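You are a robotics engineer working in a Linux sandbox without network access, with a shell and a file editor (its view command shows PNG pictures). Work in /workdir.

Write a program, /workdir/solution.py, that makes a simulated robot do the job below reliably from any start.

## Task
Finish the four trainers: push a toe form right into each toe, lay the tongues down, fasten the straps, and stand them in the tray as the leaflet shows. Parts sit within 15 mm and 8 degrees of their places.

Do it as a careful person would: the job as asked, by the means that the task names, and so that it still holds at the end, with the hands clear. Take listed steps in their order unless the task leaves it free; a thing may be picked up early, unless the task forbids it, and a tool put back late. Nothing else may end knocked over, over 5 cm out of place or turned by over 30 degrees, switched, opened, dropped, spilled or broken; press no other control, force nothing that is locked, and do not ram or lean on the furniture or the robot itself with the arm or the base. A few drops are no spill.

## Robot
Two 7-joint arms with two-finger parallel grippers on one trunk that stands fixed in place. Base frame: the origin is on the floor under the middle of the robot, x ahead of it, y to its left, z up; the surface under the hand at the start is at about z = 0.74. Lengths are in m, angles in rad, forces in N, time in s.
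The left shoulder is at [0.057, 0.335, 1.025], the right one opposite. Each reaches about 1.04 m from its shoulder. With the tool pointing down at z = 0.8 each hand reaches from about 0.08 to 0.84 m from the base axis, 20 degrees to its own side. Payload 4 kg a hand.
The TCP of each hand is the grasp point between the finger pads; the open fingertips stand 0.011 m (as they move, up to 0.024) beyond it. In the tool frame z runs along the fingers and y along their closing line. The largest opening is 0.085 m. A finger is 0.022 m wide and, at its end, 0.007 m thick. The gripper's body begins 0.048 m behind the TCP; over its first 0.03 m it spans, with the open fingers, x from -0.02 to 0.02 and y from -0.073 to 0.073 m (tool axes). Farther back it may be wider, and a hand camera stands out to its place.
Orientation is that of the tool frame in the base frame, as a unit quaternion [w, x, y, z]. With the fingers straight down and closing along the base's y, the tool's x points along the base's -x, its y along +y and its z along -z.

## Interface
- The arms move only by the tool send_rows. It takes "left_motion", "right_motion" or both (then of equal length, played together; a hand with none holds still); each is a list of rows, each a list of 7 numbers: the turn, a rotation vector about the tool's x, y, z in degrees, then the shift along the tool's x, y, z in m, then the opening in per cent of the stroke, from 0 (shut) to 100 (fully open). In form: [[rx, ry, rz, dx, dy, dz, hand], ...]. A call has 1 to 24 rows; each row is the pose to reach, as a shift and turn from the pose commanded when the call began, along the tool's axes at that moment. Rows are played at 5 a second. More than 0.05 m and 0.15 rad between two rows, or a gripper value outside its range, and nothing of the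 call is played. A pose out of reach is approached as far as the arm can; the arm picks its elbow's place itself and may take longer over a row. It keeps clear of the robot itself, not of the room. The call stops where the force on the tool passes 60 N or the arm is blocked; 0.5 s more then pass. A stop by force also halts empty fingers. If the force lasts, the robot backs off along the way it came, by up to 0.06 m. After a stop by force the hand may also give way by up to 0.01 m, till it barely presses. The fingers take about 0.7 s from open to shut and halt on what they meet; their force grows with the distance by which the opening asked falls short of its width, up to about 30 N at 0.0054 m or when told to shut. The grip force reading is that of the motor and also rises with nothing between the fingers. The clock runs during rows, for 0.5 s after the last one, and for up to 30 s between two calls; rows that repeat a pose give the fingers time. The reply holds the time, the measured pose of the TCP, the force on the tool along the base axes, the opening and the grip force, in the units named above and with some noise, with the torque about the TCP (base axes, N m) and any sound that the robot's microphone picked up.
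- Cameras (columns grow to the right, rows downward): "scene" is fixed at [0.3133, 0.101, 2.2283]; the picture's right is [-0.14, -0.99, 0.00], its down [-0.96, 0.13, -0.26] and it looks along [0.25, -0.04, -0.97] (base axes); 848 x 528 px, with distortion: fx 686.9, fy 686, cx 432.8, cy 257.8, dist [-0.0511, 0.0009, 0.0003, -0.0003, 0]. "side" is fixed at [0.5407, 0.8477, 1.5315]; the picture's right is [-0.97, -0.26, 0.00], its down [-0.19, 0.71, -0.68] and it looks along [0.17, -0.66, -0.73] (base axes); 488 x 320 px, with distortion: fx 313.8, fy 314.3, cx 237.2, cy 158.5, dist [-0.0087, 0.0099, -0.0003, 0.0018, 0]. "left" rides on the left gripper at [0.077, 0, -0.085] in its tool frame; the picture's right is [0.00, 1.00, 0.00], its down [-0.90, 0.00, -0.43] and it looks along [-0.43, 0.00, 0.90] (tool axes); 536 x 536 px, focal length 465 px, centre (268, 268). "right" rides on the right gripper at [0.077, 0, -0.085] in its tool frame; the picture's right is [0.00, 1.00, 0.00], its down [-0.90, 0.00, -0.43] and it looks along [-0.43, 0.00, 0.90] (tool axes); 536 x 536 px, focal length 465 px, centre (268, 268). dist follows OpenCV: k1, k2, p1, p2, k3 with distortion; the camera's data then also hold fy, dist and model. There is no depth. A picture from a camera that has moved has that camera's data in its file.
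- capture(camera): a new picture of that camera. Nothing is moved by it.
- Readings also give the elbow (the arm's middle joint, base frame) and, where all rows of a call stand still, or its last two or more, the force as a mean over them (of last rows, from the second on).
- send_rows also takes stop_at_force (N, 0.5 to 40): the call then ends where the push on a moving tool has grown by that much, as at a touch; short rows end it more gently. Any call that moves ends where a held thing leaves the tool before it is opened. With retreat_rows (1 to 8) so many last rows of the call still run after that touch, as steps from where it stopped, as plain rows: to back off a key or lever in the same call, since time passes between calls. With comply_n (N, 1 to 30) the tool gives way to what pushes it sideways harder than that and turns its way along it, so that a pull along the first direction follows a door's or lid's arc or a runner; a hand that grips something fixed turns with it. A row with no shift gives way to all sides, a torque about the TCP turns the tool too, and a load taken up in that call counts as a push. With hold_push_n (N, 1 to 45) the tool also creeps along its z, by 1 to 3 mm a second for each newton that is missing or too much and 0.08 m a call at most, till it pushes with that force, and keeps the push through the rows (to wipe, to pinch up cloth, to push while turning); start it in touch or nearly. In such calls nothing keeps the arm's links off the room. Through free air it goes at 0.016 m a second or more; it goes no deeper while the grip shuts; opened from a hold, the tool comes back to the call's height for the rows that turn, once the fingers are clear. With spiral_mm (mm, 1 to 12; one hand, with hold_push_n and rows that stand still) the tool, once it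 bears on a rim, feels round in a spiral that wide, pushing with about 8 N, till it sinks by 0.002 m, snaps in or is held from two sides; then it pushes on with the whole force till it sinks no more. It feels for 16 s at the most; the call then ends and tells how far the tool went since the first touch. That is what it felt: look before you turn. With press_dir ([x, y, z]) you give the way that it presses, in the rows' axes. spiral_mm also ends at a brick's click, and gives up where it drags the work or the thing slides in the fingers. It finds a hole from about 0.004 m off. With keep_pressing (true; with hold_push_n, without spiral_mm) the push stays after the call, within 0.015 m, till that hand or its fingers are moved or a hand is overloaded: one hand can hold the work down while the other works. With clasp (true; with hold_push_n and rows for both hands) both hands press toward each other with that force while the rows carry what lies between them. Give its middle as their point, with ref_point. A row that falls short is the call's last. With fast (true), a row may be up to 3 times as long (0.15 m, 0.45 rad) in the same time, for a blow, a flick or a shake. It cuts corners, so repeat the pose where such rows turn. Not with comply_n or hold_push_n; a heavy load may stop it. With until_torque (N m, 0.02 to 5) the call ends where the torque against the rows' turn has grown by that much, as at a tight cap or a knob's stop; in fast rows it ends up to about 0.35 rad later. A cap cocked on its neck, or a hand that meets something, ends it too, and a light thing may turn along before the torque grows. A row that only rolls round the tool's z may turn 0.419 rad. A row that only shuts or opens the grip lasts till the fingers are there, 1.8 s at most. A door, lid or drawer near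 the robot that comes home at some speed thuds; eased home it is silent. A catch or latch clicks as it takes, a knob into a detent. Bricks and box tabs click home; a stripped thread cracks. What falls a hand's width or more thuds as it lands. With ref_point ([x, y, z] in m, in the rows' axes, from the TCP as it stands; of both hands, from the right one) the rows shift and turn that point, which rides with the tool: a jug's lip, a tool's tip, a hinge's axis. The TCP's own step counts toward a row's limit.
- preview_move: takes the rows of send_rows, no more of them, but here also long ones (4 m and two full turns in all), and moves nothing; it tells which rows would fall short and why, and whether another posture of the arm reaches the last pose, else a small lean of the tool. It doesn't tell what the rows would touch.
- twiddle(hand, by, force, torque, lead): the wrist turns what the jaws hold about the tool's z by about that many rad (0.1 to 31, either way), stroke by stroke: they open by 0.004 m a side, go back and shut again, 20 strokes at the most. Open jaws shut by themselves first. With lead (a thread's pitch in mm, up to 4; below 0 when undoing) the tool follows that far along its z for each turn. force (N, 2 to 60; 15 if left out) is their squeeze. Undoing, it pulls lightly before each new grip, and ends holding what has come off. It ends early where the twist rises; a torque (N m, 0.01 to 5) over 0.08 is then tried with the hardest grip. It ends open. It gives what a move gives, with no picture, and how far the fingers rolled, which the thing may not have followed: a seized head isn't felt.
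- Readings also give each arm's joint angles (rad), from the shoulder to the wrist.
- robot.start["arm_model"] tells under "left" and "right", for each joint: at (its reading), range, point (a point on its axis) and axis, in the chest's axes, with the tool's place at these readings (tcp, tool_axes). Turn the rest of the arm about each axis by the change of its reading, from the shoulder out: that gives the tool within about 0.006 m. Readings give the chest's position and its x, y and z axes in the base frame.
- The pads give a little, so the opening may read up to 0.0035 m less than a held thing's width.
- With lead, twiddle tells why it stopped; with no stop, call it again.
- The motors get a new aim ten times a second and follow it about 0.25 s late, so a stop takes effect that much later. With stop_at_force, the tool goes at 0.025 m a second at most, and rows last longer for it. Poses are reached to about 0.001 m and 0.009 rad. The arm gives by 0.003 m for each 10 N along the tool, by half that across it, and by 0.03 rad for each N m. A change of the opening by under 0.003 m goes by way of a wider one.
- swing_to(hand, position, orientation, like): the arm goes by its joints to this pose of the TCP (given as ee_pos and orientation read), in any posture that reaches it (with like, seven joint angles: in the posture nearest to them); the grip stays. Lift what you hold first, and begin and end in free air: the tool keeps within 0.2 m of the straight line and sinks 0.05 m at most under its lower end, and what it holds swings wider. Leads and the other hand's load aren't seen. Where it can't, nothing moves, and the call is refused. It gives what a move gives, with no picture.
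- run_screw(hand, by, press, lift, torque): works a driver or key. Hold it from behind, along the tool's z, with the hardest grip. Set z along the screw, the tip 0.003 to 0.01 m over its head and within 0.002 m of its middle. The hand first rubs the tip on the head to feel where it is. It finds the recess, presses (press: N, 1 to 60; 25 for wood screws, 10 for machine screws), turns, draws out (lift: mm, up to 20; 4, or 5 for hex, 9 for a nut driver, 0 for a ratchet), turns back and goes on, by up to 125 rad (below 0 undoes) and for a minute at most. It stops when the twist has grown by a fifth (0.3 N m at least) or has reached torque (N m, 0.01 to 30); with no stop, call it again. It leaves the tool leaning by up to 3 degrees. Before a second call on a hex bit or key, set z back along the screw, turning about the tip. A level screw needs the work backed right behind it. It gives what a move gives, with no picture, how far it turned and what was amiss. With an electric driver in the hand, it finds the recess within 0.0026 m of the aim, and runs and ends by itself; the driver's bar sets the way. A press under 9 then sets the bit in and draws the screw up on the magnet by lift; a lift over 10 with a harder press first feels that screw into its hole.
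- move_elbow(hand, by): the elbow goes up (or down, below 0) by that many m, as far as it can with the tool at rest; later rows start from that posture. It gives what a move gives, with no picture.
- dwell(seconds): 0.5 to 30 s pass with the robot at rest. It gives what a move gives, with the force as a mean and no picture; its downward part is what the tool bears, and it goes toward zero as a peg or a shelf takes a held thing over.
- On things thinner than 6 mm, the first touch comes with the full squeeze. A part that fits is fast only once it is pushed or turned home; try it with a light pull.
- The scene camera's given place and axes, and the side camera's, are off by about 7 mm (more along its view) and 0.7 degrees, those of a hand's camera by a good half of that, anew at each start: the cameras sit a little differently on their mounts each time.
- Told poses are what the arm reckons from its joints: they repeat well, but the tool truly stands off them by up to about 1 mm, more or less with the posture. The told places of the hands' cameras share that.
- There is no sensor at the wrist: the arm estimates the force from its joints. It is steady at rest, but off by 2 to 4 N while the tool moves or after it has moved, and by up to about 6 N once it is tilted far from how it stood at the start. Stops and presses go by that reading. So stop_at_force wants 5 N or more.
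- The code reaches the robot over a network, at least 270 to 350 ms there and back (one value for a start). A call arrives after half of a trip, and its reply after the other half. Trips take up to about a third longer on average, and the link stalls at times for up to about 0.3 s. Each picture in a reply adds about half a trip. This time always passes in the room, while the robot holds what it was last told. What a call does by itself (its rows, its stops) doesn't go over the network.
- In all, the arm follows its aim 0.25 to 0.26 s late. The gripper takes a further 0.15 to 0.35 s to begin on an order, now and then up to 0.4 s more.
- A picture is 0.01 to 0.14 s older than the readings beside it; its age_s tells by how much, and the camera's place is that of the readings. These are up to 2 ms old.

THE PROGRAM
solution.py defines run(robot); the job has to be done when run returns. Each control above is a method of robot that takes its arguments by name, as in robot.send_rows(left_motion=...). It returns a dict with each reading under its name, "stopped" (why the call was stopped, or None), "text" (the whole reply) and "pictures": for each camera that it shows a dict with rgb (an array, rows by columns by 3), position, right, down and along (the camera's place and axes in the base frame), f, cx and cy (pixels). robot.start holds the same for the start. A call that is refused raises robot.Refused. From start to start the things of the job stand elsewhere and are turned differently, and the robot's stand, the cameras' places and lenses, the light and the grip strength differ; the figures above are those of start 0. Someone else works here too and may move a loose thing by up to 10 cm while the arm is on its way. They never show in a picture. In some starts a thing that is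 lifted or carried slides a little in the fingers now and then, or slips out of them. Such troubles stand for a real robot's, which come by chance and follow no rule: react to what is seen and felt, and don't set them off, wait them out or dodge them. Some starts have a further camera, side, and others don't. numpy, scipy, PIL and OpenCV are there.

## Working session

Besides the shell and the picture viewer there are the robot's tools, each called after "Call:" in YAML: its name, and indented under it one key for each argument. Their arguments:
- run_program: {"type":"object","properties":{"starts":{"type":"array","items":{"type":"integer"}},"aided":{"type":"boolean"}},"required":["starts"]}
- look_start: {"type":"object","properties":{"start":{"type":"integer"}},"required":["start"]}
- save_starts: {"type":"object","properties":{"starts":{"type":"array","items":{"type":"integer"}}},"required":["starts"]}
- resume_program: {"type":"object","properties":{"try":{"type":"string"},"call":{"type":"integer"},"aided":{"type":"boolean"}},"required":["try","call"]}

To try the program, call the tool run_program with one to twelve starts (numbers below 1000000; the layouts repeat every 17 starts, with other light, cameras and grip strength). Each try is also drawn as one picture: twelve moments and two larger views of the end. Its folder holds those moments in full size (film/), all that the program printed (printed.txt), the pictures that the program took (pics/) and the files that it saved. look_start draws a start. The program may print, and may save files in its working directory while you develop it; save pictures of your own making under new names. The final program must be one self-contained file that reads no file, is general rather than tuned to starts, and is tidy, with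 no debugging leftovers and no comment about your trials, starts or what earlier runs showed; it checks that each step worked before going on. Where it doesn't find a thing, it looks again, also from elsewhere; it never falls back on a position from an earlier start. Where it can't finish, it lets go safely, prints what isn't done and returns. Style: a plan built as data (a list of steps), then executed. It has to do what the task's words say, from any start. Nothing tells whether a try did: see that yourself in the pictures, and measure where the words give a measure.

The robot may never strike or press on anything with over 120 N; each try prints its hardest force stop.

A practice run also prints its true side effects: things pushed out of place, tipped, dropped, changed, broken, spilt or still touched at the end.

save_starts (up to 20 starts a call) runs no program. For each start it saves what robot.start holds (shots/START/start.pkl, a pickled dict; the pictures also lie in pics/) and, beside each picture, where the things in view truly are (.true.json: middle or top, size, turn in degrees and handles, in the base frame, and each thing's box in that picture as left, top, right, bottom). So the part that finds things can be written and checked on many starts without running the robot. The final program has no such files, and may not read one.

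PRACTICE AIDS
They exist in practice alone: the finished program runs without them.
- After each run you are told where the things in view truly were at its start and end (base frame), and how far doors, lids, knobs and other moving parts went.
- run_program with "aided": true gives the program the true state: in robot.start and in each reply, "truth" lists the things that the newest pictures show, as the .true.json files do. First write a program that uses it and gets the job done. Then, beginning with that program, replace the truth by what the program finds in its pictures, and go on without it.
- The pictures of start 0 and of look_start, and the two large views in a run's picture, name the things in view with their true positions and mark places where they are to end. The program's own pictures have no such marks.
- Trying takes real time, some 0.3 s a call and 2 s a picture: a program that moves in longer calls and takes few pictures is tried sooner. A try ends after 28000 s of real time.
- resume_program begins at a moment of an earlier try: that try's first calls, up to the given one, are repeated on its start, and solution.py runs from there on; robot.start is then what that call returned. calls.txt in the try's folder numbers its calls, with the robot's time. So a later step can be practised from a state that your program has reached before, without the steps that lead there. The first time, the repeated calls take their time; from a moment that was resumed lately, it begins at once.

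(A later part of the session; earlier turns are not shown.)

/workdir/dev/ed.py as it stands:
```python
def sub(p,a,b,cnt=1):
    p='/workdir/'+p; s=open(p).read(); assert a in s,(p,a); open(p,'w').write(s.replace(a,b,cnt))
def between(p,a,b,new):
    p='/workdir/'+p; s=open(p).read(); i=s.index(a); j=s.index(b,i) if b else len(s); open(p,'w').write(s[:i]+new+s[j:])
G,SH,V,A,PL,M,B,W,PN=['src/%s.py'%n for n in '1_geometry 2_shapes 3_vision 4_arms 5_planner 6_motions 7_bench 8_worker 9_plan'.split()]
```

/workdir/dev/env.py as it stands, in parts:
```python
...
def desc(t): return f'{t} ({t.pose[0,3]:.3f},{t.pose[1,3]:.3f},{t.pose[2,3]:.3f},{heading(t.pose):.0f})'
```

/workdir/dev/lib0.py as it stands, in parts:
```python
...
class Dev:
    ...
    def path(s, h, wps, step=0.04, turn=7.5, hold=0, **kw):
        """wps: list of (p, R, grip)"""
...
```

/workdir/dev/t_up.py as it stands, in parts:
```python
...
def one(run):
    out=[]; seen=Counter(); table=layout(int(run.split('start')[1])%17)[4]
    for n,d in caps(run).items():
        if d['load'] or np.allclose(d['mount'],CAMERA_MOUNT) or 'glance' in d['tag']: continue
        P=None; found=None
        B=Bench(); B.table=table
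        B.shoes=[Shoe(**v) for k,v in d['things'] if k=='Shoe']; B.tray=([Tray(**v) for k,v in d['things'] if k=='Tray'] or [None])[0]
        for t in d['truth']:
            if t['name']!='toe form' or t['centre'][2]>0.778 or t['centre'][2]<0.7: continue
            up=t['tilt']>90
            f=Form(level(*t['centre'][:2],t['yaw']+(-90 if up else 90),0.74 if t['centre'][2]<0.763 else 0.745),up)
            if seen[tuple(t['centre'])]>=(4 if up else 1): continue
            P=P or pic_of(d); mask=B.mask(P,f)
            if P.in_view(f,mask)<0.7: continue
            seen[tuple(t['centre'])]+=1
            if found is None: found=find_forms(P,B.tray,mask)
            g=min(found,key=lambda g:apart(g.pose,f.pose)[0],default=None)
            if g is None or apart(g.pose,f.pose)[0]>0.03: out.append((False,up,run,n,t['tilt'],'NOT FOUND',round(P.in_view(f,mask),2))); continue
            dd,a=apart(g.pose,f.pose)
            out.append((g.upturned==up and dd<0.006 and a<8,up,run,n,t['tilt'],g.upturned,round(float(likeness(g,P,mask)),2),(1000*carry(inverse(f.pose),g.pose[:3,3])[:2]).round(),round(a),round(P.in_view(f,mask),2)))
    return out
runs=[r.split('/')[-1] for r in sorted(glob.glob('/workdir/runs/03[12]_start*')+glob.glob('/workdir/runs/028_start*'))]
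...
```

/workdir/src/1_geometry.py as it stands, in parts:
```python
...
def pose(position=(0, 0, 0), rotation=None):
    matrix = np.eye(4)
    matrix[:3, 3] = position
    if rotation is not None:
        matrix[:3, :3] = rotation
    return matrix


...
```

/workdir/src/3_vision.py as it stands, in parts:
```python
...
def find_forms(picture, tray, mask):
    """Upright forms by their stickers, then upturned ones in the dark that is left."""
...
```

```bash
cd /workdir && python3 - <<'E'
import sys; sys.path.insert(0,'dev')
from ed import *
sub('dev/t_up.py',"            if found is None: found=find_forms(P,B.tray,mask)\n","""            if found is None:
                t0=time.process_time(); found=find_forms(P,B.tray,mask); t0=time.process_time()-t0
                if t0>3: out.append((False,0,run,n,'SLOW',t0))
                for g in found:
                    if all(math.dist(g.pose[:2,3],u['centre'][:2])>0.03 for u in d['truth'] if u['name']=='toe form'): out.append((False,0,run,n,'FALSE',desc(g),g.upturned))
""")
sub('dev/t_up.py',"03[12]_","03[124]_")
E
cd dev; time OMP_NUM_THREADS=1 python3 t_up.py | sed 's/_start/_/' | cut -c1-110
```

```text
415
False False 028_102 307 0 NOT FOUND 1.0
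False False 028_102 309 0 True 0.82 [ 4. 11.] 7 0.79
False False 028_121 74 0 NOT FOUND 0.91
False False 028_121 218 12 True 0.82 [-0.  1.] 1 1.0
False True 028_121 272 171 NOT FOUND 0.72
False True 028_121 274 171 NOT FOUND 0.71
True True 028_121 276 171 True 0.83 [-1.  1.] 3 0.84
False True 028_121 278 171 True 0.83 [2. 6.] 6 0.78
False True 028_121 411 173 NOT FOUND 0.76
False True 028_121 413 173 NOT FOUND 0.83
True True 028_121 423 173 True 0.81 [1. 5.] 6 0.81
False True 028_121 425 173 NOT FOUND 0.83
False False 028_123 203 0 NOT FOUND 0.72
False False 028_123 232 0 NOT FOUND 1.0
False False 028_124 173 0 True 0.84 [ -8. -12.] 0 0.84
False False 028_124 275 0 NOT FOUND 1.0
False False 028_125 145 0 NOT FOUND 1.0
False False 028_125 211 0 True 0.73 [ 16. -12.] 169 0.9
False False 028_126 29 0 True 0.84 [-11. -15.] 0 0.72
False False 028_126 181 0 True 0.9 [2. 9.] 174 0.79
False False 028_127 336 0 NOT FOUND 1.0
False False 031_102 46 0 NOT FOUND 1.0
False False 031_102 177 0 True 0.82 [ 4. 12.] 6 0.78
False False 031_102 222 0 NOT FOUND 1.0
False False 031_124 72 0 True 0.84 [ -8. -13.] 0 0.84
False False 031_124 173 0 NOT FOUND 1.0
False False 031_125 81 0 True 0.81 [  3. -17.] 7 0.78
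False False 031_125 177 0 NOT FOUND 1.0
False False 031_128 149 0 True 0.87 [ -6. -17.] 1 0.78
False False 031_128 207 0 True 0.85 [-1. 15.] 171 0.78
False False 031_128 428 0 NOT FOUND 1.0
False False 031_128 443 0 NOT FOUND 1.0
False False 031_129 58 0 NOT FOUND 1.0
False False 031_129 214 0 True 0.76 [-8. 13.] 168 0.91
False False 031_129 231 0 NOT FOUND 1.0
False False 031_131 48 0 NOT FOUND 1.0
True True 031_131 60 169 True 0.87 [-1. -0.] 0 1.0
False False 031_131 60 0 True 0.77 [ -0. -13.] 2 1.0
True True 031_131 64 169 True 0.88 [-1.  0.] 1 1.0
True True 031_131 66 169 True 0.9 [-1.  0.] 1 1.0
True True 031_131 68 169 True 0.88 [-1.  0.] 0 1.0
True True 031_131 148 169 True 0.91 [-1.  0.] 0 1.0
True True 031_131 152 169 True 0.88 [-0. -0.] 0 1.0
True True 031_131 154 169 True 0.9 [-0.  0.] 0 1.0
True True 031_131 156 169 True 0.89 [-0.  0.] 0 1.0
True True 031_131 170 169 True 0.91 [-1.  0.] 1 1.0
True True 031_131 174 169 True 0.89 [-2.  0.] 0 1.0
True True 031_131 188 169 True 0.92 [-1.  1.] 0 1.0
True True 031_131 192 169 True 0.9 [-1.  1.] 1 1.0
True True 031_131 206 169 True 0.92 [-1.  1.] 1 1.0
True True 031_131 210 169 True 0.91 [-1.  1.] 0 1.0
True True 031_131 220 169 True 0.91 [-1.  1.] 1 1.0
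True True 031_131 230 169 True 0.94 [1. 2.] 1 0.72
False False 031_132 46 0 NOT FOUND 1.0
False False 031_132 106 0 True 0.73 [ -5. -12.] 0 1.0
False False 031_132 196 0 True 0.77 [ -6. -17.] 0 0.93
False False 031_132 213 0 NOT FOUND 1.0
False False 031_133 31 0 True 0.72 [-6. 15.] 169 1.0
False False 031_133 119 0 NOT FOUND 1.0
False False 031_133 193 0 NOT FOUND 1.0
False False 031_133 250 0 True 0.8 [-4. 14.] 168 0.81
False False 031_133 289 0 NOT FOUND 1.0
False False 031_134 108 0 NOT FOUND 1.0
False False 032_125 182 0 True 0.85 [ 0. 24.] 164 1.0
False False 032_128 30 0 True 0.84 [ -4. -17.] 0 0.78
False False 032_129 102 0 True 0.79 [ -5. -15.] 2 0.88
False False 032_129 205 0 True 0.78 [25. 11.] 172 0.71
False False 032_132 29 0 NOT FOUND 1.0
True True 032_132 192 169 True 0.88 [2. 1.] 0 0.98
False True 032_132 196 169 True 0.83 [7. 2.] 3 0.98
False True 032_132 275 169 True 0.83 [3. 6.] 2 0.95
False True 032_132 277 169 NOT FOUND 0.74
False False 032_133 29 0 NOT FOUND 1.0
True True 032_133 202 169 True 0.88 [ 1. -0.] 1 1.0
False True 032_133 204 169 True 0.87 [-0.  2.] 167 0.91
False False 032_133 204 0 True 0.85 [-6. 20.] 161 1.0
False True 032_133 311 169 True 0.86 [ 1. -2.] 169 0.74
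False False 032_135 75 0 True 0.92 [ -5. -12.] 1 0.74
False False 032_135 166 0 True 0.91 [  2. -19.] 2 0.79
True True 032_135 197 169 True 0.94 [ 1. -0.] 1 0.81
True True 032_135 199 169 True 0.83 [ 1. -3.] 3 0.79
False False 034_124 26 0 NOT FOUND 1.0
False False 034_124 218 0 True 0.84 [ -8. -13.] 1 0.81
False False 034_131 29 0 True 0.74 [  0. -14.] 2 1.0
False False 034_131 126 0 True 0.74 [ 3. -5.] 2 1.0
True True 034_131 213 169 True 0.77 [1. 1.] 3 1.0
True True 034_131 217 169 True 0.79 [4. 1.] 1 1.0
True True 034_131 229 169 True 0.73 [ 4. -1.] 1 1.0
True True 034_131 244 163 True 0.72 [ 2. -1.] 1 1.0
True True 034_131 257 163 True 0.67 [ 1. -3.] 1 1.0
True True 034_131 259 163 True 0.72 [ 1. -0.] 2 1.0
True True 034_131 261 163 True 0.6 [-1. -4.] 1 1.0
True True 034_131 263 163 True 0.68 [-1. -0.] 0 1.0
False True 034_131 359 156 True 0.57 [-1.  3.] 8 1.0
True True 034_131 431 172 True 0.74 [-2.  1.] 2 1.0
True True 034_131 433 172 True 0.67 [-4.  0.] 1 1.0
True True 034_131 435 172 True 0.71 [-1.  1.] 0 1.0
True True 034_131 437 172 True 0.75 [-0.  2.] 1 1.0
False True 034_131 546 147 NOT FOUND 1.0
False False 034_131 546 0 NOT FOUND 1.0
False True 034_131 548 147 NOT FOUND 1.0
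False True 034_131 550 147 NOT FOUND 1.0
False True 034_131 552 147 NOT FOUND 1.0
False False 034_136 57 0 True 0.8 [ 2. 14.] 2 0.81
False False 034_136 105 0 True 0.79 [11. 17.] 170 0.88
True True 034_136 186 169 True 0.92 [-0. -1.] 1 1.0
False False 034_137 185 0 True 0.76 [-10.  15.] 166 0.83
False False 034_139 44 0 True 0.9 [  2. -15.] 1 0.79
False False 034_140 90 0 True 0.77 [ -4. -13.] 2 0.97
False False 034_140 179 0 NOT FOUND 1.0
True True 034_140 214 169 True 0.9 [1. 1.] 1 1.0
True True 034_140 377 169 True 0.95 [0. 0.] 0 1.0
real	1m19.046s
user	2m23.598s
sys	0m8.183s
```

```bash
cd /workdir && ls && wc -l src/*.py
```

```text
dev
pics
runs
shots
solution.py
src
src_v1
src_v2
src_v3
src_v4
src_v5
src_v6
src_v7
src_v8
start0
v
   147 src/1_geometry.py
   160 src/2_shapes.py
   477 src/3_vision.py
   185 src/4_arms.py
   226 src/5_planner.py
   296 src/6_motions.py
    99 src/7_bench.py
   560 src/8_worker.py
    61 src/9_plan.py
  2211 total
```

```bash
cd /workdir && cat src/1_geometry.py src/2_*.py
```

```text
"""Finish four trainers: toe forms in, tongues down, straps fastened, then into the tray.

The hand cameras find the things by fitting their known shapes to the pictures. Each motion is
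chosen from a family of tool poses that is checked for reach and for room, and each step of the
plan is checked by sight before the next one begins.

Poses are 4x4 matrices in metres, angles are in degrees. A thing's own frame has its origin under
its middle, x toward its toe or nose and z up; shapes are given in that frame in millimetres.
"""
import heapq
import itertools
import math
from collections import Counter
from contextlib import suppress
from dataclasses import dataclass, replace
from functools import lru_cache, partial

import cv2
import numpy as np
from scipy.optimize import least_squares
from scipy.spatial import cKDTree
from scipy.spatial.transform import Rotation

HANDS = ("left", "right")
TABLE_Z = 0.74
FULL_GAP = 0.085


class Setback(Exception):
    """Something did not work; the step it belongs to may be tried again."""


class DeadEnd(Setback):
    """Something that trying again will not change."""


# ---------------------------------------------------------------------------------- geometry

def mm(*values):
    return np.array(values, float) / 1000


def turn(axis, degrees):
    c, s = math.cos(math.radians(degrees)), math.sin(math.radians(degrees))
    i, j = {"x": (1, 2), "y": (2, 0), "z": (0, 1)}[axis]
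    matrix = np.eye(3)
    matrix[i, i], matrix[i, j], matrix[j, i], matrix[j, j] = c, -s, s, c
    return matrix


def pose(position=(0, 0, 0), rotation=None):
    matrix = np.eye(4)
    matrix[:3, 3] = position
    if rotation is not None:
        matrix[:3, :3] = rotation
    return matrix


def level(x, y, yaw, z=0.0):
    return pose((x, y, z), turn("z", yaw))


def heading(frame):
    return math.degrees(math.atan2(frame[1, 0], frame[0, 0]))


def wrapped(degrees):
    return (degrees + 180) % 360 - 180


def inverse(frame):
    return pose(-frame[:3, :3].T @ frame[:3, 3], frame[:3, :3].T)


def carry(frame, points):
    return np.asarray(points) @ frame[:3, :3].T + frame[:3, 3]


def shifted(frame, x=0.0, y=0.0, z=0.0):
    return pose((x, y, z)) @ frame


def apart(a, b):
    """Level distance and difference of heading between two poses."""
    return math.dist(a[:2, 3], b[:2, 3]), abs(wrapped(heading(a) - heading(b)))


def aim(yaw=0.0, pitch=0.0, roll=0.0, spin=0.0):
    """Tool rotation: fingers down and camera ahead, then leaning ahead and to the left."""
    lean = turn("z", yaw) @ turn("x", roll) @ turn("y", -pitch)
    return lean @ turn("z", spin) @ np.diag([1.0, -1.0, -1.0])


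def subdivided(start, goals, step, degrees=7.5):
    """Poses after start that lead through the goals in steps no larger than those given."""
    poses = []
    for goal in goals:
        shift = goal[:3, 3] - start[:3, 3]
        twist = Rotation.from_matrix(start[:3, :3].T @ goal[:3, :3]).as_rotvec()
        count = max(1, math.ceil(np.linalg.norm(shift) / step),
                    math.ceil(math.degrees(np.linalg.norm(twist)) / degrees))
        shares = np.arange(1, count + 1)[:, None] / count
        turns = Rotation.from_rotvec(shares * twist).as_matrix()
        poses += [pose(start[:3, 3] + share * shift, start[:3, :3] @ part)
                  for share, part in zip(shares, turns)]
        start = goal
    return poses


def ring(half, z=None):
    """Closed outline in metres from its left half in millimetres."""
    left = np.array([row if z is None else (*row, z) for row in half], float) / 1000
    return np.vstack([left, left[::-1] * (1, -1, 1)])


def resampled(line, count):
    run = np.r_[0, np.cumsum(np.linalg.norm(np.diff(line, axis=0), axis=1))]
    marks = np.linspace(0, run[-1], count)
    return np.column_stack([np.interp(marks, run, column) for column in line.T])


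def skin(*lines, spacing=0.008):
    """Points on the surface that spans the given lines."""
    length = max(np.linalg.norm(np.diff(line, axis=0), axis=1).sum() for line in lines)
    lines = [resampled(line, math.ceil(length / spacing) + 1) for line in lines]
    points = [lines[0]]
    for lower, upper in zip(lines, lines[1:]):
        points += [np.linspace(a, b, math.ceil(math.dist(a, b) / spacing) + 1)[1:]
                   for a, b in zip(lower, upper)]
    return np.vstack(points)


def lattice(xs, ys, z):
    """A level grid of points in metres from its marks in millimetres."""
    return np.stack(np.meshgrid(xs, ys, z, indexing="ij"), -1)[:, :, 0] / 1000


def corners(boxes):
    """Corner points of boxes given as rows (x0, x1, y0, y1, z0, z1)."""
    picks = list(itertools.product((0, 1), (2, 3), (4, 5)))
    return np.asarray(boxes)[:, picks]


def ramp(value, low, high):
    return np.clip((value - low) / (high - low), 0, 1)


# ------------------------------------------------------------------------------------ shapes

SOLE = [(-113, 0), (-110, 15), (-100, 29), (-85, 37), (-65, 38), (-40, 38), (-10, 40), (20, 42),
        (50, 43), (80, 38), (100, 30), (114, 17), (121, 0)]
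UPPER = [(-103, 0), (-98, 16), (-80, 28), (-50, 34), (-20, 38), (20, 39), (50, 38), (80, 32),
         (100, 22), (113, 0)]
COLLAR = [(-113, 0, 102), (-109, 11, 101), (-97, 19, 96), (-80, 23, 86), (-60, 28, 81),
          (-45, 31, 85), (-30, 33, 88), (-10, 33, 81), (10, 30, 73), (24, 17, 69), (30, 0, 68)]
OPENING = [(-104, 0, 102), (-100, 9, 99), (-80, 15, 86), (-60, 19, 81), (-45, 22, 85),
           (-30, 25, 88), (-10, 26, 80), (5, 22, 73), (18, 14, 68), (24, 0, 66)]
INSOLE = [(-100, 0), (-98, 16), (-80, 26), (-50, 27), (-20, 28), (20, 33), (100, 30)]
TOE_MESH = [(68, 0, 57), (66, 11, 56), (58, 20, 56), (50, 26, 54), (70, 25, 51), (90, 19, 49),
            (102, 10, 48), (106, 0, 48)]
TONGUE = [(0, 0, 0), (-8, 22, 3), (-11, 27, 30), (-10, 27, 50), (-7, 16, 66), (-3, 0, 73)]
STRAP_OPEN = [(38, 62), (54, 80), (65, 111), (84, 130), (85, 150), (70, 173)]
STRAP_SHUT = [(39, 62), (34, 80), (20, 92), (0, 96), (-20, 92), (-34, 80), (-40, 60)]
FORM_SECTIONS = [(-57.5, 15.3, 39.2), (-45, 21.1, 38.8), (-30, 25.4, 37.7), (-15, 29.3, 36),
                 (0, 30.1, 33.5), (15, 29.8, 30.4), (30, 27.9, 26.8), (42, 23.3, 22.5),
                 (50, 17.5, 17.5), (55, 10.1, 10.4), (57.5, 5.1, 1.3)]
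FORM_ARCHES = [np.array([mm(x, width * math.cos(t), height * abs(math.sin(t)) ** 1.22)
                         for t in np.linspace(0, math.pi, 11)])
               for x, width, height in FORM_SECTIONS]
FORM_SHELL = skin(*FORM_ARCHES)
TAIL_HOLES = ring([(-6.7, 7.6, -1.5), (-17, 7.4, -2.5), (-4.4, 14.7, -8.5), (-14, 13, -9.5)])  # from the sticker
UPTURN = pose(mm(2.5, 0, 32), turn("y", 11) @ turn("x", 180))  # how a form lies on its back
ON_SIDE = pose(mm(0, 20, 0), turn("x", 90))
ON_NOSE = pose(mm(57, 0, 3), turn("y", 59)) @ pose(mm(-57, 0, 0))  # from where it settles on its base
WAIST = 0.048  # the opening at which a form is held
RIM = 0.058
WAIST_HEIGHT = 0.016  # just under its shoulders, which keep it from sliding out
FORK = 0.038  # the opening that fits round a form's rear without squeezing it
FORM_SPREAD = 47  # mm from its middle at which a form bears on the table, on the whole
TRAY_HALF = mm(131, 212)
TRAY_HEIGHT = 0.024
TRAY_FLOOR = 0.005
BAY_WIDTH = 0.104


def disc(x, z, radius):
    angles = np.linspace(0, 2 * math.pi, 12, endpoint=False)
    return np.array([mm(x + radius * math.cos(t), radius * math.sin(t), z) for t in angles])


def rectangle(half_x, half_y, z):
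    return np.array([(-half_x, -half_y, z), (half_x, -half_y, z), (half_x, half_y, z),
                     (-half_x, half_y, z), (-half_x, -half_y, z)])


def tongue_outline(down):
    return carry(pose(mm(31, 0, 68), turn("y", -60 if down else 0)), ring(TONGUE))


def strap_edges(side, shut):
    bends = STRAP_SHUT if shut else STRAP_OPEN
    return [np.array([mm(x, side * y, z) for y, z in bends]) for x in (-8, 14)]


@lru_cache(maxsize=None)
def shoe_surface(side, tongue_down, strapped):
    tongue = tongue_outline(tongue_down)
    half = len(tongue) // 2
    return np.vstack([skin(ring(SOLE, 3), ring(SOLE, 27), ring(UPPER, 45), ring(COLLAR)),
                      skin(tongue[:half], tongue[[0, half]], tongue[half:][::-1]),
                      skin(*strap_edges(side, strapped))])


@dataclass(eq=False)
class Thing:
    pose: np.ndarray

    def cloud(self):
        return carry(self.pose, self.surface)

    def __str__(self):
        return type(self).__name__.lower()


@dataclass
class Seat:
    """How a form sits in a shoe."""

    shortfall: float = math.inf  # mm by which it is short of the toe
    skew: float = 0.0  # mm by which its tail lies left of the middle
    lie: str = "flat"  # or "perched" on the collars, "standing" between them, or "rolled" over


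@dataclass(eq=False)
class Shoe(Thing):
    colour: str
    side: int  # where the strap is hinged: +1 (its left) on a right shoe, -1 on a left shoe
    seat: Seat = None
    tongue_down: bool = False
    strapped: bool = False

    @property
    def filled(self):
        return bool(self.seat) and self.seat.shortfall < 4.5 and abs(self.seat.skew) < 7

    @property
    def surface(self):
        return shoe_surface(self.side, self.tongue_down, self.strapped)

    def __str__(self):
        return f"{self.colour} {'right' if self.side > 0 else 'left'} trainer"


@dataclass(eq=False)
class Form(Thing):
    upturned: bool = False

    @property
    def surface(self):
        return carry(UPTURN, FORM_SHELL) if self.upturned else FORM_SHELL


class Tray(Thing):
    """Its x runs along the bays, away from the wall that is labelled for the heels."""

    surface = np.vstack(
        [skin(rectangle(*TRAY_HALF, 0.008), rectangle(*TRAY_HALF, TRAY_HEIGHT),
              rectangle(*(TRAY_HALF - 0.004), TRAY_HEIGHT))]
        + [skin(np.array([(x, k * BAY_WIDTH, 0.012) for x in (-TRAY_HALF[0], TRAY_HALF[0])]))
           for k in (-1, 0, 1)])

    def bay(self, number):
        """Middle of a bay's floor, counted from the left as seen from the heel side."""
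        return self.pose @ pose((0, (1.5 - number) * BAY_WIDTH, TRAY_FLOOR))

    def holds(self, point):
        return bool(np.all(np.abs(carry(inverse(self.pose), point)[:2]) < TRAY_HALF))


class Leaflet(Thing):
    """A card folded like a tent; its origin is the middle of its front edge."""

    edges = [mm((x, -210, z), (x, 210, z)) for x, z in ((0, 0), (170, 235), (220, 0))]
    surface = skin(*edges, spacing=0.012)


def finger_reach(gap):
    """How far the fingertips stand beyond the TCP; they swing forward as they close."""
    return 0.011 + 0.95 * (math.sqrt(0.05715 ** 2 - (gap / 2 - 0.005) ** 2) - 0.0431)


def hand_boxes(gap):
    """The half y > 0 of the hand as boxes in the tool frame, from the fingertip to the wrist."""
    h, tip, wide = 500 * gap, 1000 * finger_reach(gap), gap / FULL_GAP
    return mm((-11, 11, h, h + 8, tip - 10, tip),
              (-11, 11, h, h + 14, tip - 40, tip - 10),
              (-14, 14, h, h + 22, tip - 46, tip - 38),
              (-20, 20, h, h + 31, tip - 60, tip - 45),
              (-20, 20, 0, 46 + 27 * wide, tip - 75, tip - 60),
              (-20, 20, 0, 62 + 11 * wide, -95, tip - 75),
              (-38, 38, 0, 42, -165, -65),
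              (30, 100, 0, 24, -120, -80),
              (-60, -30, 0, 20, -120, -84),
              (40, 95, 0, 45, -168, -140),
              (-48, 48, 0, 48, -350, -140))
```

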